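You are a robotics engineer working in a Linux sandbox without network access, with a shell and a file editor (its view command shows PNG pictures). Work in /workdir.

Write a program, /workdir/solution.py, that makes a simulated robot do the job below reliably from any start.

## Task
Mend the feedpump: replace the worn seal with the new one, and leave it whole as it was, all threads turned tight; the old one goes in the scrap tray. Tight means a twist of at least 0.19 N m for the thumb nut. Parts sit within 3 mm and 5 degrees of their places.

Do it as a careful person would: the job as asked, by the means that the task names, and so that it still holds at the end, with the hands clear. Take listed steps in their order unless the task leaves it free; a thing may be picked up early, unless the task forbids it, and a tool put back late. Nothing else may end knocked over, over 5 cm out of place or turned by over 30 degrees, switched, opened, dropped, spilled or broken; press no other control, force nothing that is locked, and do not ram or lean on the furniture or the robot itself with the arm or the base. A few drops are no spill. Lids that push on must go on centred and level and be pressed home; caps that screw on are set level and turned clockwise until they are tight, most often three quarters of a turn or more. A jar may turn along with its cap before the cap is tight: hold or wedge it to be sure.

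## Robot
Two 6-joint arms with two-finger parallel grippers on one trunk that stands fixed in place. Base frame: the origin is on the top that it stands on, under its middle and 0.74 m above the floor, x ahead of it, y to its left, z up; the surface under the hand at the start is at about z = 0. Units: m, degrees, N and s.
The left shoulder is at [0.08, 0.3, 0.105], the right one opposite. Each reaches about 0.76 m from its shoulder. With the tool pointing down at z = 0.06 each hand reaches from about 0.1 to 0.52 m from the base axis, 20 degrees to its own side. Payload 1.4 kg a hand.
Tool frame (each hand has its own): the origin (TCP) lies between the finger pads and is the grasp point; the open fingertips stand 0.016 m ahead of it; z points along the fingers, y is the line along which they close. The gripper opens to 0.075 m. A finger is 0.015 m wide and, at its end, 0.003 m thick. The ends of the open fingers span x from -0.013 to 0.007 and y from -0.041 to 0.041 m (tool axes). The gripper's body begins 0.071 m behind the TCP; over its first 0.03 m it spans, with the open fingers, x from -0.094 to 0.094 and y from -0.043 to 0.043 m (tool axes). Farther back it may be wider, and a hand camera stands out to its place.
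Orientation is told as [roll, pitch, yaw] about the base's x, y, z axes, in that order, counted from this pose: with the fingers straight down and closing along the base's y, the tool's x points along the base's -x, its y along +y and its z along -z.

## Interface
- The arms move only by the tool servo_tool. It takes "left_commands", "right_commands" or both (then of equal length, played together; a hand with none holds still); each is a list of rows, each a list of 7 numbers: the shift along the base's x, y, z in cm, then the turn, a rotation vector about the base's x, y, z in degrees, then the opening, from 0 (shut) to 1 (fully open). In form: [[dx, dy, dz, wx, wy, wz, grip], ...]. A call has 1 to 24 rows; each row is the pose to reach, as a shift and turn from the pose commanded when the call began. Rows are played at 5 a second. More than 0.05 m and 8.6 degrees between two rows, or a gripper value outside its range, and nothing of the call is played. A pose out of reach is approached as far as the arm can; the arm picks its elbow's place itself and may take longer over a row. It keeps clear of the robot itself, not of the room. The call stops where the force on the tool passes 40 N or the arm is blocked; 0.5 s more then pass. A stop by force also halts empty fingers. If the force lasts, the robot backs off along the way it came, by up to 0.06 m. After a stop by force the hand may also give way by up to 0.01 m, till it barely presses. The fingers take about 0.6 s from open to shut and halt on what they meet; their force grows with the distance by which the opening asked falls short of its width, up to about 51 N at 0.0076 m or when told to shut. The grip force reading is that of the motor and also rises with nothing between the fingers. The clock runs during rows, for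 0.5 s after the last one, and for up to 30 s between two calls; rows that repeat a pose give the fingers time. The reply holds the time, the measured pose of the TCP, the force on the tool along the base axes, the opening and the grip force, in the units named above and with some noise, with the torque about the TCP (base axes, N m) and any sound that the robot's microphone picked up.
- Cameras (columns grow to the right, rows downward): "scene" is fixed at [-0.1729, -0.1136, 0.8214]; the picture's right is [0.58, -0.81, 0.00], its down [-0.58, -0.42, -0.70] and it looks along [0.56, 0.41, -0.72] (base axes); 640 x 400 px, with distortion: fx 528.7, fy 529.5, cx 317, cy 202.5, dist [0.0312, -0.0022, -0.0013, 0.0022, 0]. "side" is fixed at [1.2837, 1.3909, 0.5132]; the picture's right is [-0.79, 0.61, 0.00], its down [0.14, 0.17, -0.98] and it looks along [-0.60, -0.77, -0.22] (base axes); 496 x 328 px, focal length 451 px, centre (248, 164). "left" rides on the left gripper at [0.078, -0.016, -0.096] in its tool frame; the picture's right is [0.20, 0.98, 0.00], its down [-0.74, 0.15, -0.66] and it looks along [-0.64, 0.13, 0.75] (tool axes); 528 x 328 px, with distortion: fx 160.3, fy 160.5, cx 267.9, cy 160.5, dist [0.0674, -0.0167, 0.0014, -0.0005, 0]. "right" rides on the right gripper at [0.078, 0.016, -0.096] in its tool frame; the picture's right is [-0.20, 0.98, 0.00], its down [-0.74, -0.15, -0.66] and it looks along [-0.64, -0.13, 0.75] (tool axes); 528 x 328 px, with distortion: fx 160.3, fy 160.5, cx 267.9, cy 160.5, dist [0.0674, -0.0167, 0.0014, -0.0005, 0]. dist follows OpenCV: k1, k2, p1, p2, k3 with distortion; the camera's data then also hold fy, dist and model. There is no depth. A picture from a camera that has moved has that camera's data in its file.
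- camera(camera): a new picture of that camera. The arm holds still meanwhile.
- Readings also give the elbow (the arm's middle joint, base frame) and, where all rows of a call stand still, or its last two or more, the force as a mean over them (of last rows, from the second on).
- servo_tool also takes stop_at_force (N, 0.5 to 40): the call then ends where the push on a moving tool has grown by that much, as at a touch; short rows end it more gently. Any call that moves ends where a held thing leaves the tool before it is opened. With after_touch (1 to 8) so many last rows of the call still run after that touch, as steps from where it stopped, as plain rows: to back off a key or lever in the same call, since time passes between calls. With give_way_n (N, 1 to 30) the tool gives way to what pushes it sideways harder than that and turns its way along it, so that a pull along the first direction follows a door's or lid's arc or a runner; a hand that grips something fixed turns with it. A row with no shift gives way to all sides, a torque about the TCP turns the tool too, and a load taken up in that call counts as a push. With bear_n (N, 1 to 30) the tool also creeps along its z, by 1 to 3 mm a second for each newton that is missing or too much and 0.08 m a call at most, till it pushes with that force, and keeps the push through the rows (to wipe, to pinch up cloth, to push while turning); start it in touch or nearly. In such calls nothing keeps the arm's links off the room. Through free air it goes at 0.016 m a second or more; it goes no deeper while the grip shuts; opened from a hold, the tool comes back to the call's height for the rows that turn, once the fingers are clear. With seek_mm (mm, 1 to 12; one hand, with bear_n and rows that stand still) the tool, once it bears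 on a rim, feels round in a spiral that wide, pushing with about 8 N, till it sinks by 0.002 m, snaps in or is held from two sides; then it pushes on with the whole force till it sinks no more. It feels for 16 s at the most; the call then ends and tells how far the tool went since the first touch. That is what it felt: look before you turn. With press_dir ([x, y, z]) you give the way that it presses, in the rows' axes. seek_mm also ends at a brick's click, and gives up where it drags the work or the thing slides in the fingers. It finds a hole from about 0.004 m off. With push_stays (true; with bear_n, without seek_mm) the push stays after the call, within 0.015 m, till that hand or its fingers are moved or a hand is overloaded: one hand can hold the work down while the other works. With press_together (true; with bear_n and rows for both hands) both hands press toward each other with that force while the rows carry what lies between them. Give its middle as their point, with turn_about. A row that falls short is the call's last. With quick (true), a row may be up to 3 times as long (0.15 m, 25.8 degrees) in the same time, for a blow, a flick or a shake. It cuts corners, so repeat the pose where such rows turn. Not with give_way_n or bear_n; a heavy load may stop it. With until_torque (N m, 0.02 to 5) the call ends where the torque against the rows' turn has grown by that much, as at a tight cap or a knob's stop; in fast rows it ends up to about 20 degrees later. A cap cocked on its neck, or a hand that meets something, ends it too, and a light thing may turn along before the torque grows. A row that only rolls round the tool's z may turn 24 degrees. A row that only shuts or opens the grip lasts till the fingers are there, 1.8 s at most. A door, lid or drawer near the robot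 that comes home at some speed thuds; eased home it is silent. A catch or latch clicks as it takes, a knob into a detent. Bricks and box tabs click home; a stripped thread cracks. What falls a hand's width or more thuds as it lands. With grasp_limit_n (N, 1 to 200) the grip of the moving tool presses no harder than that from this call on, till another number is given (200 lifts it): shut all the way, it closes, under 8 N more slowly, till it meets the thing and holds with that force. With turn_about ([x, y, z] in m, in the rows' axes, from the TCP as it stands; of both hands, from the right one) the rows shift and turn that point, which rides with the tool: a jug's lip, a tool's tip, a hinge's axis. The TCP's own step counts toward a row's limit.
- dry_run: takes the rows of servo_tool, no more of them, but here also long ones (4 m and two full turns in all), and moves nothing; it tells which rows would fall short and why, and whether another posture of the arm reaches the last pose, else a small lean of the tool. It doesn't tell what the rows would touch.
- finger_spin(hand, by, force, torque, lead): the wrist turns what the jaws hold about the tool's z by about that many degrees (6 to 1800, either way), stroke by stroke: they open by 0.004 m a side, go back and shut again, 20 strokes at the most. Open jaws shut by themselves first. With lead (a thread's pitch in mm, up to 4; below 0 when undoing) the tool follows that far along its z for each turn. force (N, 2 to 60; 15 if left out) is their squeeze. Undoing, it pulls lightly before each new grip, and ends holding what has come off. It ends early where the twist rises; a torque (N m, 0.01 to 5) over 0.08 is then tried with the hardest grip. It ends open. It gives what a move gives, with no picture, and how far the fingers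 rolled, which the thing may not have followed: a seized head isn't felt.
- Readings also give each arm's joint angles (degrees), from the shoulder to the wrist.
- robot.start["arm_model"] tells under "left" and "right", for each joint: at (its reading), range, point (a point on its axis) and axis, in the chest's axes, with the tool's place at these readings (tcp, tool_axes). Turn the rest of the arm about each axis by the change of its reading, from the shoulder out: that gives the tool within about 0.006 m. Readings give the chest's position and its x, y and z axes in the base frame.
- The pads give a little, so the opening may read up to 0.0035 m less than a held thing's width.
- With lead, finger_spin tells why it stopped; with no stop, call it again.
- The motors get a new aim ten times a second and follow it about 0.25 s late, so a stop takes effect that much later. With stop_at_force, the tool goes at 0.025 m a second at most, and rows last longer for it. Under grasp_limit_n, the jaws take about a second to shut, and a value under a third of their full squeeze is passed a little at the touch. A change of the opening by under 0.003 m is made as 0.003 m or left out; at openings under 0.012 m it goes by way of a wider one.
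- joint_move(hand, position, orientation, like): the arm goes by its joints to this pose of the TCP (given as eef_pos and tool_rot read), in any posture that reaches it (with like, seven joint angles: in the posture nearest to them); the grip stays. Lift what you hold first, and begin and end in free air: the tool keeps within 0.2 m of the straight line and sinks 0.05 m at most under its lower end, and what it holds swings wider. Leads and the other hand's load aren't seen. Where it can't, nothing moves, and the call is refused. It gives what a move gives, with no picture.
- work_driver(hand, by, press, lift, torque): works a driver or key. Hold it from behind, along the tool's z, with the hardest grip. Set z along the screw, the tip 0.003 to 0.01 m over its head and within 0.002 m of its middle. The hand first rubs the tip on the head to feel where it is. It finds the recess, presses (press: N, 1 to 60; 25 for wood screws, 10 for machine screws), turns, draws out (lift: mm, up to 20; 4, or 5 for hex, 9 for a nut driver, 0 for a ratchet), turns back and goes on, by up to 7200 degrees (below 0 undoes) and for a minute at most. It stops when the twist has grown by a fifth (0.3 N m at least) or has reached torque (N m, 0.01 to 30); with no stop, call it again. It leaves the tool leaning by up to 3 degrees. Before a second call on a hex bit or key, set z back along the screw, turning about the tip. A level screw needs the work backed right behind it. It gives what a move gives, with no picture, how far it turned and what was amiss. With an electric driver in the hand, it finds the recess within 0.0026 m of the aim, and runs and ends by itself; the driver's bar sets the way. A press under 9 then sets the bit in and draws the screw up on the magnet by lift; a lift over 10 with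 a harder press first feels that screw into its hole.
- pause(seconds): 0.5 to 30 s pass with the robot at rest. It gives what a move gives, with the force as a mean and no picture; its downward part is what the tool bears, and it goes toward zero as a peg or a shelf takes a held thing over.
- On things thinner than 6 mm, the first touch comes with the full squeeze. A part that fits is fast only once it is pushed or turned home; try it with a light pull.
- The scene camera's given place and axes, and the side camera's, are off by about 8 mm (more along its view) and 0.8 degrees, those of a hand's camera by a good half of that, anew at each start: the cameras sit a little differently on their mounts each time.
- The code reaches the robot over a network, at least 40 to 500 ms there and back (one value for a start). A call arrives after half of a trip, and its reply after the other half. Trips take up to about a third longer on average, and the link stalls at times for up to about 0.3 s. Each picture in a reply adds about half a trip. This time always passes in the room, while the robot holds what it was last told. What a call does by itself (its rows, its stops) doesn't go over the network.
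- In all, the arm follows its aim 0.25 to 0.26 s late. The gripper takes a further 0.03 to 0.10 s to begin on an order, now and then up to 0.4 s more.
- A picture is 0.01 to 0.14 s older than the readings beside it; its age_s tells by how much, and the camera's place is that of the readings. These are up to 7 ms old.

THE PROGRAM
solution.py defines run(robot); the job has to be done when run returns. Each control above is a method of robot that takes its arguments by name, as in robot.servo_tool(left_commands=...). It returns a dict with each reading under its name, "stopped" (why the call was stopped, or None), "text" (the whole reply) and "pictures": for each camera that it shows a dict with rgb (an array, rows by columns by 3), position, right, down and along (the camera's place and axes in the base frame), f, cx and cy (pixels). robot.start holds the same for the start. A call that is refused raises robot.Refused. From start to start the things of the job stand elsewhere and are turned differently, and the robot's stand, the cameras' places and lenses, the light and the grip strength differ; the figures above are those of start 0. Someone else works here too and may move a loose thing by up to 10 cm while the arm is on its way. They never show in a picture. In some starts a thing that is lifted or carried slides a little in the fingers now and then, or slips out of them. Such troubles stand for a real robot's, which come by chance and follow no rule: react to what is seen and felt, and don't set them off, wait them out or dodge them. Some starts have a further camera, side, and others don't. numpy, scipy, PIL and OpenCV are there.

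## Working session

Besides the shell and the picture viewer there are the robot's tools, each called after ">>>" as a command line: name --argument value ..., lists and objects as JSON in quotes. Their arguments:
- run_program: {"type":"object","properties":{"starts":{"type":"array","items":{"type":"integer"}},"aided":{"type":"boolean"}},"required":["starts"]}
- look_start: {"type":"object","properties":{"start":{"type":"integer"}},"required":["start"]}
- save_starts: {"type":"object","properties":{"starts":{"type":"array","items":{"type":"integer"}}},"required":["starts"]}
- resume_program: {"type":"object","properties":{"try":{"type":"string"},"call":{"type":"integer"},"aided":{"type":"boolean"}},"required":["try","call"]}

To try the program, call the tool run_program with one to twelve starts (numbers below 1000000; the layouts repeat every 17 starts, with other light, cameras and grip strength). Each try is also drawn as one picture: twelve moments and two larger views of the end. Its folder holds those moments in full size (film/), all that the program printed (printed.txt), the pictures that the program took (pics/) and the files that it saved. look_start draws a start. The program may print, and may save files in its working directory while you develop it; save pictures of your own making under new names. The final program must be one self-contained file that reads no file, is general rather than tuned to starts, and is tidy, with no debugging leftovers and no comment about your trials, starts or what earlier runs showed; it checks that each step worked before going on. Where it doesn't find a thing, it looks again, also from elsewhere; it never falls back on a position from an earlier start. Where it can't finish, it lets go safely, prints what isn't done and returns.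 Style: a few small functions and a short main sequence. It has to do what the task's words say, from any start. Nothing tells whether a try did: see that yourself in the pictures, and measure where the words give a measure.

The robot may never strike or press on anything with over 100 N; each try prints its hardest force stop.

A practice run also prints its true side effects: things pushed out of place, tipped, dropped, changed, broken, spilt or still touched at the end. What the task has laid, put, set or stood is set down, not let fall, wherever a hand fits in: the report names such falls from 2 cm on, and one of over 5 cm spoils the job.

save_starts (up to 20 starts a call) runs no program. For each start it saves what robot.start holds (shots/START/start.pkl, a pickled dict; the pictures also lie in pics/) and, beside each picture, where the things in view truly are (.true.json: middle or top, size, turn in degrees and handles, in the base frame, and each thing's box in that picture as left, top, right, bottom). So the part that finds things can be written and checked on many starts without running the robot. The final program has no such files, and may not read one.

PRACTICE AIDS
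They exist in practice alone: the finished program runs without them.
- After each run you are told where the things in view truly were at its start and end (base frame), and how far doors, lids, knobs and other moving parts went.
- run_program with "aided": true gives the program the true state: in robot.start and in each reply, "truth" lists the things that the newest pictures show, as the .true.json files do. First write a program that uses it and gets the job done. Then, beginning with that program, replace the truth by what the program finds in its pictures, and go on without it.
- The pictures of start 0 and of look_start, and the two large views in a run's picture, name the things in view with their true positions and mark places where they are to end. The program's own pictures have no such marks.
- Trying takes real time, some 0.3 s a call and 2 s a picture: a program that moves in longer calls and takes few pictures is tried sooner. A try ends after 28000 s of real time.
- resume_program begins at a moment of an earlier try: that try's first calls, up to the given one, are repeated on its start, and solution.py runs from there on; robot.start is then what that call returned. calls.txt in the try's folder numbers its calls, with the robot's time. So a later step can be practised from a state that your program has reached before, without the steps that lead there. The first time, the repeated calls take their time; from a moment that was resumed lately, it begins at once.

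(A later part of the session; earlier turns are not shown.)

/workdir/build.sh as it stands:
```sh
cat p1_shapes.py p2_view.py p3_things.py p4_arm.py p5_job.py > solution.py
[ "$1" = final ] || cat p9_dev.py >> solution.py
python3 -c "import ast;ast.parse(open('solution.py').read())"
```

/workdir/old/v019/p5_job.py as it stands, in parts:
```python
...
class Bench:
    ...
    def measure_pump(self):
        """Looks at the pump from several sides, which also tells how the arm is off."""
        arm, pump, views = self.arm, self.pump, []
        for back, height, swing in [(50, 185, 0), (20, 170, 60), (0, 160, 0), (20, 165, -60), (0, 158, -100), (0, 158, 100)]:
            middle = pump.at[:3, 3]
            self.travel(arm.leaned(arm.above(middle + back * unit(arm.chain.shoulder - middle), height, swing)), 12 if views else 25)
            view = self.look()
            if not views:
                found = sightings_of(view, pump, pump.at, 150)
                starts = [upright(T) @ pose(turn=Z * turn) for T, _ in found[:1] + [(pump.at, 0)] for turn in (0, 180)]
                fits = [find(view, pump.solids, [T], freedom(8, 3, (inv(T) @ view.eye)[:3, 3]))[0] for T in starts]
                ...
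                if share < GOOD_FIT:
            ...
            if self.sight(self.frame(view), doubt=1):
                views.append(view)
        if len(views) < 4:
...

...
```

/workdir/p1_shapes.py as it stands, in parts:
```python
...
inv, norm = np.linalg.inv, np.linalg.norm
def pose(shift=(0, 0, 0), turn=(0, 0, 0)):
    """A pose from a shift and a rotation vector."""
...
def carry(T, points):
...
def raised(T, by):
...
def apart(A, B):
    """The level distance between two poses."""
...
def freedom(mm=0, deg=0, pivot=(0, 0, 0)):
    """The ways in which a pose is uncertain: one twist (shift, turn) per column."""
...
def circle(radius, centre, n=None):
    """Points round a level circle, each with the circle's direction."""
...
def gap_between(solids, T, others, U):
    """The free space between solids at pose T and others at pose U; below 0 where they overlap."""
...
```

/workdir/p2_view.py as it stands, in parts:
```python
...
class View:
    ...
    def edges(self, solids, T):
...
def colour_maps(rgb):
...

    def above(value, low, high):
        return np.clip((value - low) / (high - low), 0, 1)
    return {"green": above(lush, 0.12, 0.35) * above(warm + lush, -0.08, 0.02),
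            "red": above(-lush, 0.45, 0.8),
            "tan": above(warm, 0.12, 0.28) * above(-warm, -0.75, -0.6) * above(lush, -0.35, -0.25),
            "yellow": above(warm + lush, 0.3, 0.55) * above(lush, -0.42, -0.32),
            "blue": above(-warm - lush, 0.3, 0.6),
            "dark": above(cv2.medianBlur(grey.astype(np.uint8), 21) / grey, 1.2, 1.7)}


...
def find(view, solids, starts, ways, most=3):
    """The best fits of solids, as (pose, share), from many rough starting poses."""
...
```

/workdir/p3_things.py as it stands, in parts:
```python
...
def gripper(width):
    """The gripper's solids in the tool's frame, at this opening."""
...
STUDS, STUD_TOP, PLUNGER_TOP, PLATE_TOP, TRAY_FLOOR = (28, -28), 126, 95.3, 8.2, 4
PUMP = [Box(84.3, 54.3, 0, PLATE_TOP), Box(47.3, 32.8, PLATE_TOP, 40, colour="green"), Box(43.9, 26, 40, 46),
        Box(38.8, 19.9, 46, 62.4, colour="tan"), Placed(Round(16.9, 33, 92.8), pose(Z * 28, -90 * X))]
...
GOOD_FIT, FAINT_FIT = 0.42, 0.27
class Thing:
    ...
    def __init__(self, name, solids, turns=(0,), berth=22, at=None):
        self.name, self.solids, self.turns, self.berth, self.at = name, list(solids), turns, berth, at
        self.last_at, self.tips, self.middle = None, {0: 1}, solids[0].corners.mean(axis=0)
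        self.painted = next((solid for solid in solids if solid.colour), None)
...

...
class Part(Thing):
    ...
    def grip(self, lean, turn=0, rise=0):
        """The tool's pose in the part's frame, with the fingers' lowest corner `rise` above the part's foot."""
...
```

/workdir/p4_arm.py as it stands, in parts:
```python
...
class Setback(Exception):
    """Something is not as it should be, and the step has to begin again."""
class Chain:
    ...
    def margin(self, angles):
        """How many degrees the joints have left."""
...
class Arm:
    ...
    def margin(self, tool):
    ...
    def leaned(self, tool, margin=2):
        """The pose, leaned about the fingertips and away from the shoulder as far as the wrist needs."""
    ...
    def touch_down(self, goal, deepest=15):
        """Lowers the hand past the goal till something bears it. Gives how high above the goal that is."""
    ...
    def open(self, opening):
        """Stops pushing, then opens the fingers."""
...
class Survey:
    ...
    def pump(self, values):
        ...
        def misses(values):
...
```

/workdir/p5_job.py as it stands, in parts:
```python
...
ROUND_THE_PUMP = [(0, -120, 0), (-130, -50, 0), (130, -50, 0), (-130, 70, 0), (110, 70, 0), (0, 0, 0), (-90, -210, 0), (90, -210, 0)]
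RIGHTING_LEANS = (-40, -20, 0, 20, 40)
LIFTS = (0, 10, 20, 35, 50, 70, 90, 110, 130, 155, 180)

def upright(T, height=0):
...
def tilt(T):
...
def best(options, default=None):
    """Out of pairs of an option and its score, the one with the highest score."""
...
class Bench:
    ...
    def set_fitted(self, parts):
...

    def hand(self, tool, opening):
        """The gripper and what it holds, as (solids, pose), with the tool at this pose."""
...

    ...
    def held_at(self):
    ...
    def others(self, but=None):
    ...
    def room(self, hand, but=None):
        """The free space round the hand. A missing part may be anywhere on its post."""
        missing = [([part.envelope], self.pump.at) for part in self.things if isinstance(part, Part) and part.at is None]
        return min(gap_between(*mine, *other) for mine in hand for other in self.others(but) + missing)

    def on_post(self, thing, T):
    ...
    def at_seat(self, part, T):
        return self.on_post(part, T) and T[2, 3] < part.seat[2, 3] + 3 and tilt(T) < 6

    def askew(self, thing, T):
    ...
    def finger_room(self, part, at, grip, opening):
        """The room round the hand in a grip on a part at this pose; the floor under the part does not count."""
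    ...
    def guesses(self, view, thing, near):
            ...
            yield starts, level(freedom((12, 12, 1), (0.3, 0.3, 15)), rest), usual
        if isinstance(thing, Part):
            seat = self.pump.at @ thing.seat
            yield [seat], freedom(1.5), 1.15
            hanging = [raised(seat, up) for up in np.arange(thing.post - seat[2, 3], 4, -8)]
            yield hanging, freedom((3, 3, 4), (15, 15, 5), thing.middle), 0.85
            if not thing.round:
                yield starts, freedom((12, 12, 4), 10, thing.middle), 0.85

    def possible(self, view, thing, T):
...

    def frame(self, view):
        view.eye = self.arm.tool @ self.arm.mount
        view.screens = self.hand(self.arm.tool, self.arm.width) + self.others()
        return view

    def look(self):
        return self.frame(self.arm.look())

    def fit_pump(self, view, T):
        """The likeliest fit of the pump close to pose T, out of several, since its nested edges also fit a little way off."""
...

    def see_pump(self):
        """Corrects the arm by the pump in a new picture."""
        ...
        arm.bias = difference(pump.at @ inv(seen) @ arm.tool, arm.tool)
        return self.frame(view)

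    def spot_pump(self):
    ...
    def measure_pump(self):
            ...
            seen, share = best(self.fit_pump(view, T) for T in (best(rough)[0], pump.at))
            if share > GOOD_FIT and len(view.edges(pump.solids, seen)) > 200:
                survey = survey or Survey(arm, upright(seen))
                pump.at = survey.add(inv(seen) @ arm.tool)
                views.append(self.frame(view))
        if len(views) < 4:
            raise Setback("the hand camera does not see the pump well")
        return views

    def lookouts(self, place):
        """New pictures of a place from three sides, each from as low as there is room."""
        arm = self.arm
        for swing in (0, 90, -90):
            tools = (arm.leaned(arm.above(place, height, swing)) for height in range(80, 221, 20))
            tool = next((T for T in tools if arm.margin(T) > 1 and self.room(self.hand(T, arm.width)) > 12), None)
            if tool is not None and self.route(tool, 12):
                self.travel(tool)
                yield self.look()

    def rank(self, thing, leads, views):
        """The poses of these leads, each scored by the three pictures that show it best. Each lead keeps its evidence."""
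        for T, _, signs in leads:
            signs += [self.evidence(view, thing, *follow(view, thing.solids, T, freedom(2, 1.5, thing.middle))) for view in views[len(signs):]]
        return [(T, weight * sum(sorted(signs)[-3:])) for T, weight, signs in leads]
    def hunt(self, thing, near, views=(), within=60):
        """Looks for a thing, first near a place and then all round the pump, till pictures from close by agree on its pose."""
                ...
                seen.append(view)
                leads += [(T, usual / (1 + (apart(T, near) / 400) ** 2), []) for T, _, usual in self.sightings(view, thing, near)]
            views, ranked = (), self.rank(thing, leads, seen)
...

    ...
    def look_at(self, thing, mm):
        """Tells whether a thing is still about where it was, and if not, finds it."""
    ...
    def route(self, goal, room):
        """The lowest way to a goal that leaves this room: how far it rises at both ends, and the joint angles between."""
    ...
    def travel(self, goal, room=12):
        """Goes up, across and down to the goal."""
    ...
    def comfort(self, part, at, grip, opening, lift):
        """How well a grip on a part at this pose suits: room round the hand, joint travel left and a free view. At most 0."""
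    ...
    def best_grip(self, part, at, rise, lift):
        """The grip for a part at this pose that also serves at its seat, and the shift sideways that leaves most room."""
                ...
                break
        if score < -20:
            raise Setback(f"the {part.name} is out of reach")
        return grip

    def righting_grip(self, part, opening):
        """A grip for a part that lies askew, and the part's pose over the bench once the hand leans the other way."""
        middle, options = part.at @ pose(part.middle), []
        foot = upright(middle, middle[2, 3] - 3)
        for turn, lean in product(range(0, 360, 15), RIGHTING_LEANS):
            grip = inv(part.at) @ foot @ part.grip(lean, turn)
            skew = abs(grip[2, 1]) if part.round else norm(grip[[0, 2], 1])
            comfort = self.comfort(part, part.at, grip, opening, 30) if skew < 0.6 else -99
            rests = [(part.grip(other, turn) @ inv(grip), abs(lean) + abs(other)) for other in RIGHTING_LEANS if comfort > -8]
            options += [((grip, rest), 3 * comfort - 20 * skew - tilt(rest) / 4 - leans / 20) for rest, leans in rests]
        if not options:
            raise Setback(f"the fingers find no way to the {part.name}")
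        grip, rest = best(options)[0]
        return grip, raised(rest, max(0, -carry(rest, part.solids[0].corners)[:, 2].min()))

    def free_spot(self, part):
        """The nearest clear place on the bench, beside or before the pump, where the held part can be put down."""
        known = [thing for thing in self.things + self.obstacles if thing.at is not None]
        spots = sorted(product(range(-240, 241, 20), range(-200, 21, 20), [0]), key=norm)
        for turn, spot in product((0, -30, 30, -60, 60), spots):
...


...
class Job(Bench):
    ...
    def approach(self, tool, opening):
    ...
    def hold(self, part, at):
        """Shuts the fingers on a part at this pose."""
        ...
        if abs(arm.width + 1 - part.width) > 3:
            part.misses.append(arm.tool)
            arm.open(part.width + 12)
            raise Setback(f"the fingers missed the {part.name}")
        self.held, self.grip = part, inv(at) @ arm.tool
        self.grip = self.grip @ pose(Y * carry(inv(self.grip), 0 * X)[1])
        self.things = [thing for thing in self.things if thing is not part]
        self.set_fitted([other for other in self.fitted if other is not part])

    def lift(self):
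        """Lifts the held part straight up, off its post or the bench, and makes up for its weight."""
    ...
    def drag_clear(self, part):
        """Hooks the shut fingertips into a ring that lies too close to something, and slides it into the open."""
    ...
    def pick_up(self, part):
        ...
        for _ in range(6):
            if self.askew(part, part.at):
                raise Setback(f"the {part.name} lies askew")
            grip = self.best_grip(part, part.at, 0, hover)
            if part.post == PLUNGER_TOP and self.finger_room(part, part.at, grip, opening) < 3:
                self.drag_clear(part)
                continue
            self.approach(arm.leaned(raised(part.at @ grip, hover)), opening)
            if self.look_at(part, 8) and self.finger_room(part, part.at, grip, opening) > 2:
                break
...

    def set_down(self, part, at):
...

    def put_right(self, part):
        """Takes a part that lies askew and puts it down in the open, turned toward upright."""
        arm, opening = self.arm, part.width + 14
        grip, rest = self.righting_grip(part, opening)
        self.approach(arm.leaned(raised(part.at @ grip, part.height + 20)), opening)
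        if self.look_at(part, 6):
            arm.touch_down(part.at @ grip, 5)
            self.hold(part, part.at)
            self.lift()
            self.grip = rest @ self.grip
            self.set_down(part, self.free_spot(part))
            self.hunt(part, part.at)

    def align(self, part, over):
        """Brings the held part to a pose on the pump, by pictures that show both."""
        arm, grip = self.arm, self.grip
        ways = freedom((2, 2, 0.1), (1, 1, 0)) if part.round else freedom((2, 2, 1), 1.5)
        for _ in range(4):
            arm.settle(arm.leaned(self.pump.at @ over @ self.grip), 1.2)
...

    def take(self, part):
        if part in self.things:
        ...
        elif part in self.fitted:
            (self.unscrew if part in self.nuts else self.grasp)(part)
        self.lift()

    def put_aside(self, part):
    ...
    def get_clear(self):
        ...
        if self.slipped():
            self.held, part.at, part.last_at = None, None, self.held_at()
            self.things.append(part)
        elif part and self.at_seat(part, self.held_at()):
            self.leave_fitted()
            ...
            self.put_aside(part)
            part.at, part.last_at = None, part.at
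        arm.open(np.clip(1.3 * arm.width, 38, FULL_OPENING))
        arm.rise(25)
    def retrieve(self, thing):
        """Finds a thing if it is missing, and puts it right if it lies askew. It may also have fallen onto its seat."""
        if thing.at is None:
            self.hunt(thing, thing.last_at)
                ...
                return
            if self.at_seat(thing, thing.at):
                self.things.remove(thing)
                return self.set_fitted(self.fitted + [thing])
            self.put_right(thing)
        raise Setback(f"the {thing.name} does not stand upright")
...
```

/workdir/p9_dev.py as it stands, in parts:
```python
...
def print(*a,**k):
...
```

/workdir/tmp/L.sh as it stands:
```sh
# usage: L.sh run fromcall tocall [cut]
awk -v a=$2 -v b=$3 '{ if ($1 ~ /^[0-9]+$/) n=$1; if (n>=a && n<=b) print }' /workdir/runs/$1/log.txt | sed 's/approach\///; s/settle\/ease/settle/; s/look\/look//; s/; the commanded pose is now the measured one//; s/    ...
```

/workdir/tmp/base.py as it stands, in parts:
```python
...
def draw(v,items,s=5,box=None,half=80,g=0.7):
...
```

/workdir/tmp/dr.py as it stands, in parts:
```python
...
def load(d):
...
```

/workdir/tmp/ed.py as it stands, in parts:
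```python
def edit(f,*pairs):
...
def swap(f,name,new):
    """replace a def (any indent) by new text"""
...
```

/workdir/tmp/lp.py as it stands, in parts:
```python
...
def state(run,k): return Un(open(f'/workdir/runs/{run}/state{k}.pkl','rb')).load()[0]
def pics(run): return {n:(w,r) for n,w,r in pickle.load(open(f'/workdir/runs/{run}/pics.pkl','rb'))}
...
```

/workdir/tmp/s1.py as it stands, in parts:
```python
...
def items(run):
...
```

```bash
cd /workdir/tmp && F="lookouts/travel|settle|travel|PIC[^|]*$|fit_pump"; sh L.sh 025_start3 97 122 190 "$F"; echo; sh L.sh 025_start6 128 160 190 "$F"; echo;  sh L.sh 025_start15 126 190 190 "$F|set_down|rise|open"; echo; sh L.sh 025_start12 125 150 190 "$F|set_down|rise|open"
```

```text
INJECT clamp bar 65 [ 40.6 -45.9 126.8][-0. -0. 0.]
PRINT take off the clamp bar: the held thing left the tool (injected)
100 t348 recover/get_clear/open [ 59.2 -60.3 139.8][ 0. -14.3 180. ] F [0 0 0] w38.1 g0 
101 t349 recover/get_clear/rise/move [ 59.1 -59.7 164.2][ -0.6 -14.8 -179.9] F [-2 2 -2] w38.1 g0 
103 PIC recover/retrieve/hunt/lookouts/ | TRUTH clamp bar [ -6.4 -94. 26. 26. 90. ]; thumb nut [ -3.5 -102.5 7. 149. 0. ] [-48.8 -48.8 15. 35. 0. ]
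 . rank 8 leads [ 4. -13. 115.] t34 1.27; [ 5. -5. 109.] t48 1.08;
 . rank 18 leads [ 0. -2. 101.] t0 1.55; [-0. -6. 99.] t0 1.55;
 . hunt clamp bar [ 0.2 -1.6 101.1][0. 0. 0.]
120 t451 grasp/hold/hold/shut [ 8.1 -0.4 122.4][ 0. -14.8 -179.9] F [-2 0 -1] w0.0 g45 
121 t452 grasp/hold/hold/open [ 8.1 -0.2 122.4][ 0. -14.8 180. ] F [-1 0 0] w38.1 g0 
PRINT take off the clamp bar: the fingers missed the clamp bar
122 t454 recover/get_clear/open [ 7.9 -0.5 122.5][ 0. -14.9 -179.9] F [-1 0 0] w49.0 g0 

INJECT pump head 99 [-56.8 -28.4 140.3][-0. -0.7 0.1]
PRINT take off the pump head: the held thing left the tool (injected)
131 t482 recover/get_clear/open [-45.3 -37.9 171.7][ -1.4 -22.4 -178.6] F [0 0 0] w38.1 g0 
132 t483 recover/get_clear/rise/move [-46.9 -36.8 197.4][ -1.9 -22.9 -178.4] F [-3 -1 -3] w38.1 g0 
135 PIC recover/retrieve/hunt/lookouts/ | TRUTH support ring [ 0. -0. 66. 0. 0.]; seal collar [ 0. -0. 85. 2. 0.]; pump head [-137.9 -279.3 27. 70. 64. ]; worn seal [ 0. -0. 75. 0. 0.]
 . rank 9 leads [ 7. -1. 59.] t0 1.11; [-3. -3. 59.] t0 1.10;
 . rank 16 leads [ 7. -1. 59.] t0 1.30; [-3. -1. 68.] t23 1.19;
 . rank 22 leads [-3. -3. 59.] t0 1.71; [ 7. -1. 59.] t0 1.30;
 . hunt pump head [-3.4 -2.7 59.4][0. 0. 0.]

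126 t424 lift/move [ -0.7 0.2 124.7][ -0.1 -0.1 -179.9] F [ 0 -1 -1] w20.7 g57 
 . free_spot [ 60. -100. 0.][ 0. 0. -15.]
INJECT seal collar 56 [ 0. -0.1 142.3][0. 0. 0.]
PRINT take off the seal collar: the held thing left the tool (injected)
132 PIC recover/retrieve/hunt/lookouts/ | TRUTH seal collar [ 0. 0. 85. 14. 0.]; worn seal [ 0. 0. 75. -1. 0.]
 . rank 9 leads [-1. 5. 79.] t22 1.49; [-162. 544. 11.] t90 0.12;
 . hunt seal collar [-1.4 4.6 79.1][21.5 6.4 10. ]
 . righting_grip [ 4.5 1.2 97.6][ 0. -20. 160.] comf -7.0 rest tilt 16
 . check seal collar True [0.6, 0.83, 0.71, 0.4, 0.41, 0.4] [-2.9 3.2 79.1][21.5 6.4 10. ]
141 t459 recover/retrieve/put_right/touch_down/ease [ 2.3 -0.6 93. ][ -0.1 -20.4 160.1] F [0 1 0] w35.0 g0 
 . touch_down -4.6
142 t460 recover/retrieve/put_right/hold/hold/shut [ 2.3 -1.3 92.9][ 0.2 -20.4 160.1] F [0 0 0] w20.7 g57 
 . hold seal collar part in tool [-1.2 0. 15.1]
143 t461 recover/retrieve/put_right/lift/move [ 2. -0.6 117.1][ 0.3 -20.2 160. ] F [ 1 0 -1] w20.7 g57 
 . free_spot [ 60. -100. 0.][ 0. 0. -105.]
 . bring [] [-1.2 1.2 18.1]
 . touch_down -2.2
154 PIC recover/retrieve/put_right/hunt/lookouts/ | TRUTH seal collar [ 62. -100. 5. -103. 0.]
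158 PIC recover/retrieve/put_right/hunt/lookouts/ | TRUTH worn seal [ 0. 0. 75. -3. 0.]
 . rank 14 leads [ 60. -100. -1.] t0 2.42; [ 60. -100. -1.] t0 2.42;
 . hunt seal collar [ 60.1 -99.6 0. ][ 0. 0. -91.]
==== step 6 scrap the worn seal call 163 cpu 104
170 t528 scrap/grasp/hold/hold/shut [ 0.4 0.4 90.4][ 0. 0.1 -179.9] F [0 0 1] w19.8 g57 
 . hold worn seal part in tool [-0.4 0. 20.4]
171 t530 scrap/lift/move [ 0.4 0.8 124.2][ 0.3 0.5 -179.8] F [ 0 0 -2] w19.8 g57 
INJECT worn seal 83 [ 44.9 17.8 138.5][ -0. -0. -17.4]
PRINT scrap the worn seal: the held thing left the tool (injected)
 . rank 18 leads [-1. -1. 75.] t0 1.38; [ 5. 1. 72.] t40 1.15;
 . rank 34 leads [-4. -3. 71.] t0 2.36; [ 5. -4. 67.] t0 2.20;
 . hunt worn seal [-4. -2.9 70.9][0. 0. 0.]

125 t416 lift/move [ 0.9 -1.1 121.9][ 0.5 0.2 180. ] F [-1 0 -2] w20.5 g56 
 . free_spot [-120. 0. 0.][ 0. 0. -105.]
INJECT seal collar 53 [ -0. -0.6 133.5][ 0. 0. -0.]
PRINT take off the seal collar: the held thing left the tool (injected)
131 PIC recover/retrieve/hunt/lookouts/ | TRUTH seal collar [ 0. -0. 85. 2. 0.]; worn seal [ 0. -0. 75. 1. 0.]
 . rank 5 leads [ 2. 1. 79.] t25 1.58; [-0. 1. 78.] t0 0.84;
 . hunt seal collar [ 1.9 1.4 79.1][ 16.3 -19.2 -3.5]
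 . righting_grip [-4.5 -2.2 97.5][ -0. -20. 26.5] comf -6.7 rest tilt 7
 . check seal collar True [0.52, 0.68, 0.65, 0.56, 0.56, 0.55] [ 2.6 0.6 79.1][ 16.3 -19.2 -3.5]
140 t451 recover/retrieve/put_right/touch_down/ease [-4.7 -3.5 92.3][ 0. -19.9 26.6] F [1 1 0] w35.0 g0 
 . touch_down -5.2
141 t454 recover/retrieve/put_right/hold/hold/shut [-5.7 -2.6 91.8][ 0.7 -19.5 22.9] F [6 1 1] w21.3 g56 
 . hold seal collar part in tool [-4.1 0. 15. ]
142 t456 recover/retrieve/put_right/lift/move [ -6.2 -3.8 113.5][ 0. -19.5 22.5] F [ 0 0 -1] w20.9 g56 
 . free_spot [-120. 0. 0.][ 0. 0. 15.]
 . bring [] [-3.6 -0.4 16.2]
 . touch_down 11.2
```

```bash
cd /workdir/tmp && F="lookouts/travel|settle|travel|PIC[^|]*$|fit_pump"; sh L.sh 025_start4 233 258 190 "$F"; grep free_spot ../runs/025_start4/log.txt; echo; sh L.sh 025_start8 86 114 190 "$F"; echo;  sh L.sh 025_start1 134 146 190 "$F|set_down|rise|open"; echo; sh L.sh 025_start1 305 420 170 "$F|set_down|rise|open" | head -50
```

```text
INJECT pump head 36 [-162.4 -78.4 41.3][-0. 0. 0.5]
PRINT fit the pump head: the held thing left the tool (injected)
236 t704 recover/get_clear/open [-141.1 -72.9 88.5][ -1.8 -23.7 -178.6] F [1 0 0] w38.0 g0 
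237 t706 recover/get_clear/rise/move [-143.2 -71.9 111.4][ -1.9 -23.8 -178.5] F [ 0 -1 -2] w38.0 g0 
241 PIC recover/retrieve/hunt/lookouts/ | TRUTH pump head [-164. -72.1 20. 1. 0. ]
247 PIC recover/retrieve/hunt/lookouts/ | TRUTH seal collar [ -0.7 -0.7 85. 164. 180. ]
 . rank 5 leads [-159. -75. 2.] t0 1.71; [-160. -75. 2.] t0 1.70;
 . hunt pump head [-159.4 -75. 0. ][0. 0. 1.7]
 . check pump head True [0.0, 0.0, 0.29, 0.78, 0.78, 0.78] [-160. -74.2 1. ][0. 0. 1.4]
 . check pump head True [0.79, 0.79, 0.79] [-159.9 -74.5 1.4][0. 0. 1.8]
     . free_spot [   0. -100.    0.][ 0.  0. 15.]
     . free_spot [ -60. -100.    0.][  0.   0. 150.]
     . free_spot [  80. -100.    0.][0. 0. 0.]
     . free_spot [-160.  -80.    0.][0. 0. 0.]
     . free_spot [-120.   -0.    0.][  0.   0. -45.]

INJECT thumb nut 64 [-91.9 5.3 88.6][ 0.2 0.2 10. ]
PRINT take off the thumb nut: the held thing left the tool (injected)
89 t332 recover/get_clear/open [-104.6 2.3 100.2][ 0.5 -12.5 86.6] F [-2 0 0] w38.0 g0 
90 t334 recover/get_clear/rise/move [-103.1 1.8 119.8][ 0.3 -12.4 86.7] F [-3 -2 -1] w38.0 g0 
92 PIC recover/retrieve/hunt/lookouts/ | TRUTH thumb nut [ 35.4 -62.2 11. 29. 42. ] [-108.2 7.8 7. -178. 180. ]
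 . rank 18 leads [-108. 6. 14.] t180 2.35; [-109. 6. 13.] t180 2.34;
 . hunt thumb nut [-108.1 6.1 13.6][179.9 0. -33.9]
 . righting_grip [-113.9 -2.4 18.8][ 0. 40. -123.9] comf -4.5 rest tilt 100
 . check thumb nut True [0.66, 0.57, 0.65, 0.43, 0.43, 0.43] [-106.6 8.1 13.6][179.9 0. -33.9]
106 t391 recover/retrieve/put_right/touch_down/ease [-116.5 -0.7 24.3][ -1.1 39.3 -124.2] F [0 1 4] w41.0 g0 
 . touch_down 5.6
107 t392 recover/retrieve/put_right/hold/hold/shut [-116.1 -0.7 24.3][ -0.9 39.4 -124. ] F [-1 -1 1] w0.0 g30 
108 t394 recover/retrieve/put_right/hold/hold/open [-116.8 -0.5 24.8][ -1.1 39.4 -124.1] F [0 0 0] w38.0 g0 
PRINT take off the thumb nut: the fingers missed the thumb nut
109 t395 recover/get_clear/open [-117. -0.3 24.8][ -1.1 39.4 -124.1] F [-1 -1 0] w49.0 g0 
110 t396 recover/get_clear/rise/move [-115.4 -0.7 42.1][ 0.2 39.9 -123.3] F [ 0 0 -2] w49.0 g0 
 . righting_grip [-112.3 -0.4 18.3][ -0. -40. 56.1] comf -6.0 rest tilt 100
114 PIC recover/retrieve/put_right/look_at/ | TRUTH thumb nut [ 35.4 -62.2 11. 29. 42. ] [-103.2 19.8 7. 178. 180. ]
 . check thumb nut True [0.78, 0.78, 0.78] [-100.4 24. 13.6][179.9 0. -33.9]
PRINT take off the thumb nut: the fingers find no way to the thumb nut

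134 t471 lift/move [ -0.3 1.7 125.5][ -0. 0. 179.8] F [0 0 0] w20.6 g56 
 . free_spot [-120. -0. 0.][ 0. 0. 45.]
INJECT seal collar 38 [ 0. 0.9 124.8][0. 0. 0.]
PRINT take off the seal collar: the held thing left the tool (injected)
140 PIC recover/retrieve/hunt/lookouts/ | TRUTH seal collar [ 0. 2.8 96. 2. 38. ]; worn seal [ 0.7 0.7 75. 0. 0. ]
 . rank 9 leads [-2. 3. 87.] t39 2.13; [-1. 2. 89.] t38 2.08;
 . hunt seal collar [-2.1 2.7 86.8][-37.2 -10.6 6.6]
 . righting_grip [ -3. 5.4 103.8][ 0. 0. 81.6] comf -7.8 rest tilt 18

309 PIC pick_up/look_at/ | TRUTH new seal [ 0. -0. 75. 31. 0.]; pump head [ 0.7 -0.7 82. 0. 0. ]; clamp bar [ 1.4 -0. 107. 0. 0. ]
 . check thumb nut False [0.28, 0.27, 0.3] [-55.5 -46.6 8.2][ 0. 0. 121.2]
 . rank 9 leads [-55. -48. 8.] t0 1.82; [-56. -47. 7.] t0 1.78;
 . hunt thumb nut [-55.4 -47.8 8.2][ 0. 0. 141.3]
 . check thumb nut True [0.12, 0.17, 0.44, 0.65, 0.65, 0.65] [-54.4 -44.7 8.2][ 0. 0. 141.3]
324 t966 pick_up/touch_down/ease [-59.4 -52.8 24.6][ 0.5 -36.2 66.1] F [0 2 3] w37.8 g0 
 . touch_down -0.0
 . check thumb nut True [0.67, 0.68, 0.67] [-53.3 -43.4 8.2][ 0. 0. 141.3]
326 t970 pick_up/ease [-57.6 -51.5 24.8][ 0.6 -36.1 65.9] F [1 1 0] w37.8 g0 
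327 t976 pick_up/hold/hold/shut [-59.2 -51.3 25. ][ 1.1 -36. 65.7] F [4 2 0] w34.3 g55 
PRINT fit a thumb nut: the fingers missed the thumb nut
 . check thumb nut False [0.22, 0.31, 0.31] [-53.3 -43.4 8.2][ 0. 0. 141.3]
 . rank 5 leads [-55. -47. 8.] t0 1.74; [-55. -46. 21.] t180 1.26;
 . hunt thumb nut [-55.4 -47.2 8.2][ 0. 0. 110.3]
 . check thumb nut False [0.36, 0.19, 0.27, 0.23, 0.23, 0.3] [-55.4 -47.2 8.2][ 0. 0. 110.3]
 . rank 0 leads 
 . rank 0 leads 
 . rank 0 leads 
 . rank 0 leads 
 . rank 0 leads 
 . rank 0 leads 
 . rank 0 leads 
 . rank 0 leads 
 . rank 0 leads 
 . rank 0 leads 
PRINT fit a thumb nut: the thumb nut is nowhere to be seen
 . rank 11 leads [-55. -47. 8.] t0 1.75; [-55. -47. 8.] t0 1.75;
 . hunt thumb nut [-55.3 -46.9 8.2][ 0. 0. 132.1]
 . check thumb nut False [0.19, 0.13, 0.36, 0.31, 0.31, 0.3] [-55.3 -46.9 8.2][ 0. 0. 132.1]
 . rank 7 leads [-55. -48. 8.] t0 1.81; [-56. -48. 7.] t0 1.81;
 . hunt thumb nut [-55.4 -47.9 8.2][ 0. 0. 139.3]
 . check thumb nut True [0.36, 0.35, 0.31, 0.72, 0.71, 0.72] [-54.9 -45.4 8.2][ 0. 0. 139.3]
377 t1127 pick_up/touch_down/ease [-55.6 -54.7 24.2][ 0.3 -36.2 94.6] F [-2 1 4] w38.1 g0 
 . touch_down -0.5
 . check thumb nut True [0.67, 0.66, 0.67] [-53.8 -44.5 7.7][ 0. 0. 139.3]
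379 t1130 pick_up/ease [-53.6 -54. 24.4][ 0.2 -36.1 94.6] F [0 0 0] w38.1 g0 
380 t1132 pick_up/hold/hold/shut [-53.9 -53.8 24.5][ 0.2 -36.1 94.6] F [-1 -1 0] w24.8 g56 
 . hold thumb nut part in tool [ 2.4 -0. 19. ]
381 t1133 lift/move [-53.7 -54.9 40.2][ -0.5 -35.5 95.1] F [ 1 0 -2] w24.8 g56 
 . bring [] [ 2.4 -0. 19. ]
387 PIC put_on/align/see_pump/ | TRUTH thumb nut [ -1.4 -99. 7. -25. 0. ] [-26.9 -1.4 136. 85. 1. ]
389 PIC put_on/align/see_pump/ | TRUTH thumb nut [ -1.4 -99. 7. -25. 0. ] [-26.2 -0.7 135. 85. 0. ]
 . align thumb nut [0.67, 0.83] in tool [ 1.8 0.4 19.4] at [-27.8 -0.2 128.1][ -0.1 -0.1 -165. ]
390 t1155 put_on/ease [-20.5 -4.4 138.7][ -1. -35.7 151.3] F [-1 0 -2] w24.8 g56 
391 t1159 put_on/touch_down/ease [-20.4 -4.2 134. ][ -1. -35.9 151.3] F [0 0 1] w24.8 g56 
 . touch_down -0.3
==== step 12 screw it down call 393 cpu 291
398 PIC screw_down/surround/see_pump/ | TRUTH thumb nut [ -1.4 -99. 7. -25. 0. ] [-27.6 0.7 123. 85. 0. ]
400 t1180 screw_down [-27.9 0.7 132.7][ -0.4 0.2 -142.1] F [ 2 -1 2] w24.5 g54 stopped in row 4 (left hand): the torque grew by the amount asked ['stopped in row 4 (left 
402 t1182 screw_down/twist_home [-28.6 -0.2 132.4][ -0.6 -0.6 161. ] F [-2 1 -1] w38.5 g0 
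```

```bash
cd /workdir/tmp && cat > t1.py <<'EOF'
exec(open('/workdir/tmp/lp.py').read())
for run,k,name,xy in (('025_start4',9,'head',(-160,-74.5)),('025_start2',10,'bar',(26.5,-79.8))):
    j=state(run,k); p=getattr(j,name); p.at=j.pump.at@pose((*xy,0)); print(run,[(t.name,(inv(j.pump.at)@t.at)[:2,3].round()) for t in j.things])
    g=j.best_grip(p,p.at,0,p.height+15); print('chosen',g[:3,3],g[:3,2],j.finger_room(p,p.at,g,p.width+12))
    for lean in (-20,0,10,20,30,38):
      for turn in (0,180):
        row=[]
        for off in (-28,0,28):
            g=pose(X*off)@pose(turn=Z*turn)@pose(-X*p.hold)@p.grip(lean)
            hand=gripper(p.width+12); who=min(((gap_between(hand,p.at@g,t.solids[1:] if 0 else t.solids,t.at),t.name) for t in j.things+j.obstacles if t is not p))
            row.append('%6.1f %6.1f %-10s'%(j.comfort(p,p.at,g,p.width+12,30),who[0],who[1]))
        print(lean,turn,*row)
EOF
python3 t1.py
```

```text
025_start4 [('pump', array([0., 0.])), ('scrap tray', array([200.,   8.])), ('thumb nut', array([ -1., -99.])), ('thumb nut', array([-61., -98.])), ('clamp bar', array([ 80., -99.])), ('pump head', array([-160.,  -74.])), ('worn seal', array([202.,  10.]))]
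chosen [32.47 -3.5  17.32] [-0.34  0.   -0.94] 4.000000000000014
-20 0   -2.0   74.8 pump         -0.3   53.8 pump         -0.3   31.7 pump      
-20 180  -99.0   19.9 pump        -99.0    0.5 pump        -99.0    0.5 pump      
0 0   -0.3   46.7 pump         -0.3   27.2 pump         -0.3   18.1 pump      
0 180  -99.0   46.7 pump        -99.0   27.2 pump        -99.0   18.1 pump      
10 0   -0.3   32.7 pump         -0.5   12.9 pump         -0.9    6.6 pump      
10 180  -99.0   60.0 pump        -99.0   41.0 pump        -99.0   24.3 pump      
20 0   -0.3   19.8 pump         -6.8    0.5 pump         -6.8    0.5 pump      
20 180  -99.0   71.2 pump        -99.0   49.9 pump        -99.0   29.7 pump      
30 0   -0.9    6.6 pump        -14.1   -6.3 pump        -14.1   -6.3 pump      
30 180  -99.0   84.0 pump        -99.0   59.3 pump        -99.0   34.9 pump      
38 0  -13.2   -5.5 pump        -14.1   -6.3 pump        -14.1   -6.3 pump      
38 180  -99.0   95.2 pump        -99.0   68.3 pump        -99.0   40.5 pump      
025_start2 [('pump', array([0., 0.])), ('scrap tray', array([202.,   2.])), ('thumb nut', array([ -48., -114.])), ('thumb nut', array([  0., -52.])), ('clamp bar', array([ 26., -80.])), ('worn seal', array([203.,   3.]))]
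chosen [10.76 -3.5  17.19] [-0.42  0.   -0.91] 3.156629143765514
-20 0  -11.6   -4.2 thumb nut   -11.5   -4.1 thumb nut    -9.4   -2.2 pump      
-20 180  -12.2   -4.2 thumb nut    -9.7   -2.2 pump         -5.6    1.6 pump      
0 0  -11.6   -3.7 thumb nut   -11.8   -4.4 thumb nut    -9.4   -2.2 pump      
0 180  -13.1   -3.7 thumb nut    -9.8   -2.2 pump         -9.8   -2.2 pump      
10 0  -11.7   -4.3 thumb nut    -9.4   -2.2 pump         -9.4   -2.2 pump      
10 180  -99.0   -4.3 thumb nut   -11.4   -2.2 pump         -9.8   -2.2 pump      
20 0  -11.8   -4.5 thumb nut    -9.4   -2.2 pump         -4.6    2.2 pump      
20 180  -99.0   -4.5 thumb nut   -99.0   -2.2 pump        -12.2   -2.2 pump      
30 0  -11.4   -4.1 thumb nut    -7.5   -0.5 scrap tray   -8.0   -0.9 scrap tray
30 180  -99.0   -2.8 thumb nut   -99.0   -2.2 pump        -99.0   -2.2 pump      
38 0  -11.6   -3.4 thumb nut   -20.3  -12.4 scrap tray  -19.9  -12.0 scrap tray
38 180  -99.0   -2.5 thumb nut   -99.0   -3.4 thumb nut   -99.0   -2.2 pump      
```

```bash
cd /workdir/tmp && python3 - <<'EOF'
import cv2,glob,json,numpy as np
ims=[cv2.imread(glob.glob(f'/workdir/shots/{s}/pics/*scene.png')[0]) for s in (0,10,14,15)]
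cv2.imwrite('o.png',np.vstack([np.hstack(ims[:2]),np.hstack(ims[2:])]))
for s in range(17):
    tr={}
    for f in glob.glob(f'/workdir/shots/{s}/pics/*.true.json'):
        for t in json.load(open(f))['things']:
            if t['name']=='leaflet': tr[tuple(t['centre'])]=t
            if t['name'] in('wash block','pump head'): P=t
    c,a=np.array(P['centre'][:2]),np.radians(P['yaw']); R=np.array([[np.cos(a),np.sin(a)],[-np.sin(a),np.cos(a)]])
    print(s,[((1000*R@(np.array(k[:2])-c)).round().tolist(),k[2],t['yaw']-P['yaw'],t.get('size')) for k,t in tr.items()])
EOF
```

```text
0 [([66.0, 320.0], 0.133, -17.0, [0.42, 0.193, 0.265])]
1 [([28.0, 317.0], 0.133, -9.0, [0.42, 0.193, 0.265])]
2 [([-45.0, 335.0], 0.133, 13.0, [0.42, 0.193, 0.265])]
3 [([-55.0, 281.0], 0.133, -11.0, [0.42, 0.193, 0.265])]
4 [([-4.0, 293.0], 0.133, -3.0, [0.42, 0.193, 0.265])]
5 [([34.0, 294.0], 0.133, -10.0, [0.42, 0.193, 0.265])]
6 [([-70.0, 380.0], 0.133, 3.0, [0.42, 0.193, 0.265])]
7 [([-98.0, 343.0], 0.133, -5.0, [0.42, 0.193, 0.265])]
8 [([113.0, 321.0], 0.133, 8.0, [0.42, 0.193, 0.265])]
9 [([11.0, 336.0], 0.133, -10.0, [0.42, 0.193, 0.265])]
10 [([81.0, 247.0], 0.133, 19.0, [0.42, 0.193, 0.265])]
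11 [([74.0, 282.0], 0.133, 20.0, [0.42, 0.193, 0.265])]
12 [([-83.0, 387.0], 0.133, 1.0, [0.42, 0.193, 0.265])]
13 [([-31.0, 344.0], 0.133, 13.0, [0.42, 0.193, 0.265])]
14 [([-106.0, 378.0], 0.133, 1.0, [0.42, 0.193, 0.265])]
15 [([25.0, 329.0], 0.133, 10.0, [0.42, 0.193, 0.265])]
16 [([-30.0, 249.0], 0.133, -9.0, [0.42, 0.193, 0.265])]
```

View /workdir/tmp/o.png

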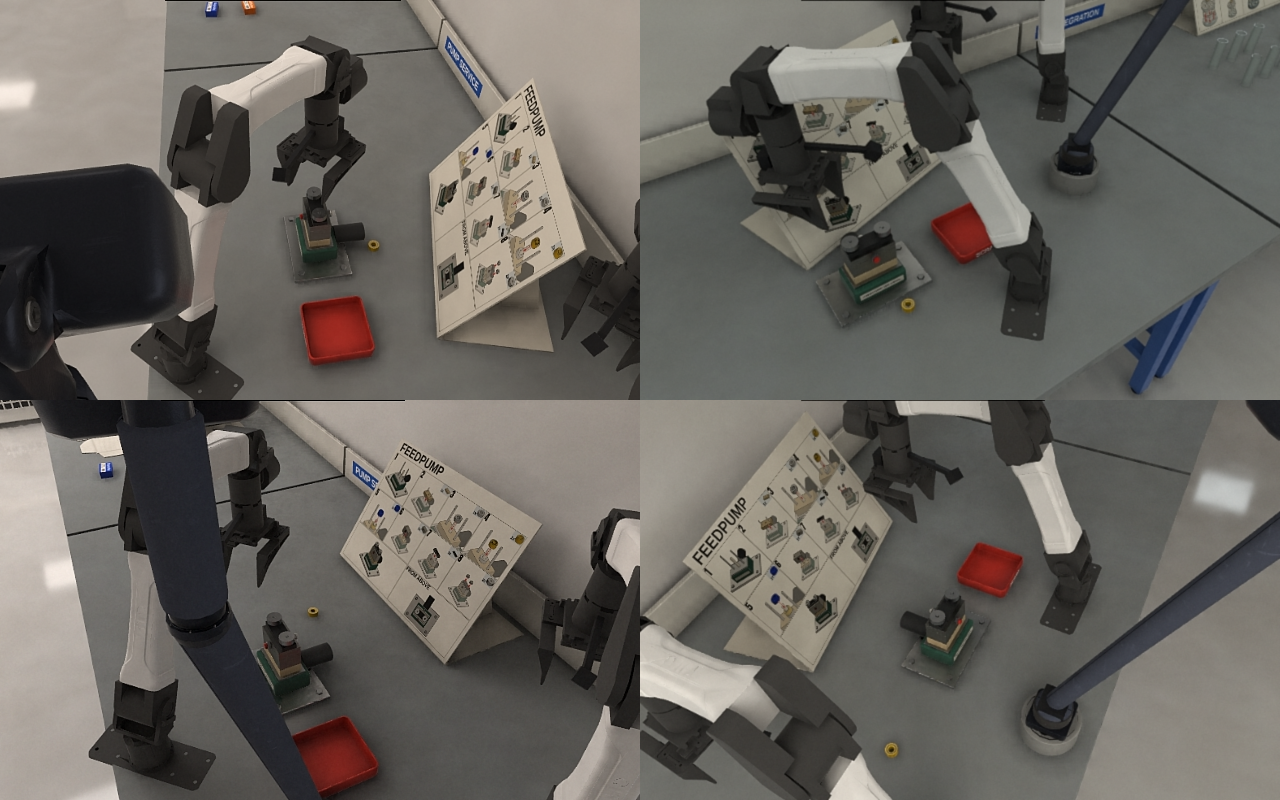

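```bash
cd /workdir/tmp && cat > e38.py <<'EOF'
from ed import *
edit('p2_view.py',
("""    return {"green": above(lush, 0.12, 0.35) * above(warm + lush, -0.08, 0.02),
""","""
    yellow = above(warm + lush, 0.3, 0.55) * above(lush, -0.42, -0.32)
    return {"green": above(lush, 0.12, 0.35) * above(warm + lush, -0.08, 0.02),
"""),
("""above(lush, -0.35, -0.25),
            "yellow": above(warm + lush, 0.3, 0.55) * above(lush, -0.42, -0.32),
""","""above(lush, -0.35, -0.25) * (1 - cv2.dilate(yellow, np.ones((5, 5)))),
            "yellow": yellow,
"""))
edit('p3_things.py',
("self.last_at, self.tips, self.middle = None, {0: 1}, solids[0].corners.mean(axis=0)","self.last_at, self.may_hang, self.tips, self.middle = None, False, {0: 1}, solids[0].corners.mean(axis=0)"))
f='p5_job.py'
edit(f,
("RIGHTING_LEANS = (-40, -20, 0, 20, 40)\n",""),
("""        \"\"\"The free space round the hand. A missing part may be anywhere on its post.\"\"\"
        missing = [([part.envelope], self.pump.at) for part in self.things if isinstance(part, Part) and part.at is None]
""","""        \"\"\"The free space round the hand. A part that was lost over the pump may hang anywhere on its post.\"\"\"
        missing = [([part.envelope], self.pump.at) for part in self.things if part.may_hang and part.at is None]
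"""),
("""        return self.on_post(part, T) and T[2, 3] < part.seat[2, 3] + 3 and tilt(T) < 6
""","""        above = (carry(T, part.middle) - carry(part.seat, part.middle))[2]
        return self.on_post(part, T) and above < 4 and (tilt(T) < 12 or part not in self.nuts)
"""),
("""        if isinstance(thing, Part):
            seat = self.pump.at @ thing.seat
""","""        if isinstance(thing, Part) and not thing.round:
            yield starts, freedom((12, 12, 4), 10, thing.middle), 0.85
        if thing.may_hang:
            seat = self.pump.at @ thing.seat
"""),
("""thing.middle), 0.85
            if not thing.round:
                yield starts, freedom((12, 12, 4), 10, thing.middle), 0.85
""","""thing.middle), 0.85
"""),
("yield [seat], freedom(1.5), 1.15","yield [seat], freedom(2), 1.1"),
("""    def frame(self, view):
        view.eye = self.arm.tool @ self.arm.mount
        view.screens = self.hand(self.arm.tool, self.arm.width) + self.others()
        return view
""","""    def frame(self, view, tool):
        view.eye = tool @ self.arm.mount
        view.screens = self.hand(tool, self.arm.width) + self.others()
        return view
"""),
("return self.frame(self.arm.look())","return self.frame(self.arm.look(), self.arm.tool)"),
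("        return self.frame(view)\n","        return self.frame(view, arm.tool)\n"),
("""            if share > GOOD_FIT and len(view.edges(pump.solids, seen)) > 200:
""","""            if self.shows_pump(view, seen, share):
"""),
("views.append(self.frame(view))","views.append(view)"),
("""does not see the pump well")
        return views
""","""does not see the pump well")
        return [self.frame(view, pump.at @ tool) for view, (_, tool) in zip(views, survey.sightings)]
"""),
("""    def see_pump(self):""","""    def shows_pump(self, view, T, share):
        return share > GOOD_FIT and len(view.edges(self.pump.solids, T)) > 200

    def see_pump(self):"""),
("(apart(T, near) / 400)","(apart(T, near) / 600)"),
("""        if score < -20:
            raise Setback(f"the {part.name} is out of reach")
""",""),
("""        \"\"\"The nearest clear place on the bench, beside or before the pump, where the held part can be put down.\"\"\"
""","""        \"\"\"A clear place on the bench, on an arc beside and before the pump, where the held part can be put down.\"\"\"
"""),
("[0]), key=norm)","[0]), key=lambda spot: abs(norm(spot) - 145))"),
("""            part.misses.append(arm.tool)
            arm.open(part.width + 12)
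""","""            if arm.width < part.width and self.on_post(part, at):
                self.lose(part, at, may_hang=False)
            part.misses.append(arm.tool)
            arm.open(part.width + 12)
"""),
("""        self.things = [thing for thing in self.things if thing is not part]
        self.set_fitted([other for other in self.fitted if other is not part])
""","""        self.remove(part)
"""),
("""    def hand(self, tool, opening):""","""    def remove(self, part):
        self.things, part.may_hang = [thing for thing in self.things if thing is not part], False
        self.set_fitted([other for other in self.fitted if other is not part])

    def lose(self, part, near, may_hang):
        self.remove(part)
        self.things.append(part)
        self.held, part.at, part.last_at, part.may_hang = None, None, near, may_hang

    def hand(self, tool, opening):"""),
("""            if self.askew(part, part.at):
                raise Setback(f"the {part.name} lies askew")
            grip = self.best_grip(part, part.at, 0, hover)
            if part.post == PLUNGER_TOP and self.finger_room(part, part.at, grip, opening) < 3:
                self.drag_clear(part)
                continue
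""","""            self.retrieve(part)
            grip = self.best_grip(part, part.at, 0, hover)
            if self.finger_room(part, part.at, grip, opening) < 3 or self.comfort(part, part.at, grip, opening, hover) < -20:
                (self.drag_clear if part.post == PLUNGER_TOP else self.put_right)(part)
                continue
"""),
("self.finger_room(part, part.at, grip, opening) > 2:","self.finger_room(part, part.at, grip, opening) > 0.5:"),
("""            self.held, part.at, part.last_at = None, None, self.held_at()
            self.things.append(part)
""","""            self.lose(part, self.held_at(), may_hang=apart(self.held_at(), self.pump.at @ part.seat) < 90)
"""),
("""            part.at, part.last_at = None, part.at
""","""            self.lose(part, part.at, may_hang=False)
"""),
("""        \"\"\"Finds a thing if it is missing, and puts it right if it lies askew. It may also have fallen onto its seat.\"\"\"
""","""        \"\"\"Finds a thing if it is missing, and puts it right if it does not stand on the bench.\"\"\"
"""),
("""            if self.at_seat(thing, thing.at):
                self.things.remove(thing)
                return self.set_fitted(self.fitted + [thing])
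""",""),
("""            (self.unscrew if part in self.nuts else self.grasp)(part)
        self.lift()
""","""            self.free(part)
        self.lift()
"""),
("""    def take(self, part):""","""    def free(self, part):
        (self.unscrew if part in self.nuts else self.grasp)(part)

    def take(self, part):"""),
)
swap(f,'lookouts','''
    def lookouts(self, place):
        """New pictures of a place from three sides, each from as low as there is room. The leaflet stands behind the pump."""
        arm, pump = self.arm, self.pump
        place = carry(pump.at, np.minimum(carry(inv(pump.at), place), (np.inf, 80, 0)))
        for swing in (0, 90, -90):
            tools = (arm.leaned(arm.above(place, height, swing)) for height in range(80, 221, 20))
            tool = next((T for T in tools if arm.margin(T) > 1 and self.room(self.hand(T, arm.width)) > 12), None)
            if tool is not None and self.route(tool, 4):
                self.travel(tool)
                view = self.look()
                seen, share = self.fit_pump(view, pump.at)
                yield self.frame(view, pump.at @ inv(seen) @ arm.tool) if self.shows_pump(view, seen, share) else view
''')
swap(f,'righting_grip','''
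    def righting_grip(self, part, opening):
        """A grip for a part that lies askew or cramped, and the part's pose over the bench once the hand has changed its lean."""
        middle, options = part.at @ pose(part.middle), []
        foot = inv(part.at) @ upright(middle, middle[2, 3] - 3)
        for turn, along, side, lean in product(range(0, 360, 15), [0] if part.round else [-28, 0, 28], (0, -3, 3), (-20, 0, 20, 38)):
            place = pose(turn=Z * turn) @ pose((along - part.hold, side, 0))
            grip = foot @ place @ part.grip(lean)
            skew = abs(grip[2, 1]) if part.round else norm(grip[[0, 2], 1])
            if skew < 0.45 and all(gap_between(gripper(part.width + 6), grip, [solid], np.eye(4)) > 1 for solid in part.solids[1:]):
                score = 3 * self.comfort(part, part.at, grip, opening, 30) - 20 * skew - abs(side) - (abs(along) + abs(lean)) / 20
                rests = {other: place @ part.grip(other) @ inv(grip) for other in (-42, -20, 0, 20)}
                options += [((grip, rest), score - tilt(rest) / 4 - abs(other) / 20) for other, rest in rests.items()]
        (grip, rest), score = best(options, ((None, None), -999))
        if score < -200 or self.finger_room(part, part.at, grip, opening) < -1:
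            raise Setback(f"the fingers find no way to the {part.name}")
        return grip, raised(rest, max(0, -carry(rest, part.solids[0].corners)[:, 2].min()))
''')
swap(f,'put_right','''
    def put_right(self, part):
        """Takes a part that has fallen onto its seat or lies askew or cramped, and puts it down in the open, turned toward upright."""
        arm, opening, rest = self.arm, part.width + 12, np.eye(4)
        if self.at_seat(part, part.at):
            self.free(part)
        else:
            grip, rest = self.righting_grip(part, opening)
            self.approach(arm.leaned(raised(part.at @ grip, part.height + 20)), opening)
            if not self.look_at(part, 6):
                return
            arm.touch_down(part.at @ grip, 5)
            self.hold(part, part.at)
        self.lift()
        self.grip = rest @ self.grip
        self.set_down(part, self.free_spot(part))
        self.hunt(part, part.at)
''')
EOF
python3 e38.py && cd .. && sh build.sh && cd tmp && cat > t2.py <<'EOF'
exec(open('/workdir/tmp/lp.py').read())
# bolt heads on the plate
j=state('025_start8',1); P=pics('025_start8'); ims=[]
for n in list(P)[1:7]:
    j.arm.width=75; v=view(j,P,n); T,s=find(v,j.pump.solids,[j.pump.at],freedom(8,2,(inv(j.pump.at)@v.eye)[:3,3]))[0]; T,s=j.fit_pump(v,T)
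    e=np.vstack([circle(5.5,(x,y,12.2)) for x in (-72,72) for y in (-42,42)])
    ims.append(draw(v,[(e,T),(PUMP[0].lines,T)],s=3,half=90))
cv2.imwrite('o.png',np.vstack([np.hstack(ims[:3]),np.hstack(ims[3:])]))
EOF
python3 t2.py
```

```text
(no output)
```

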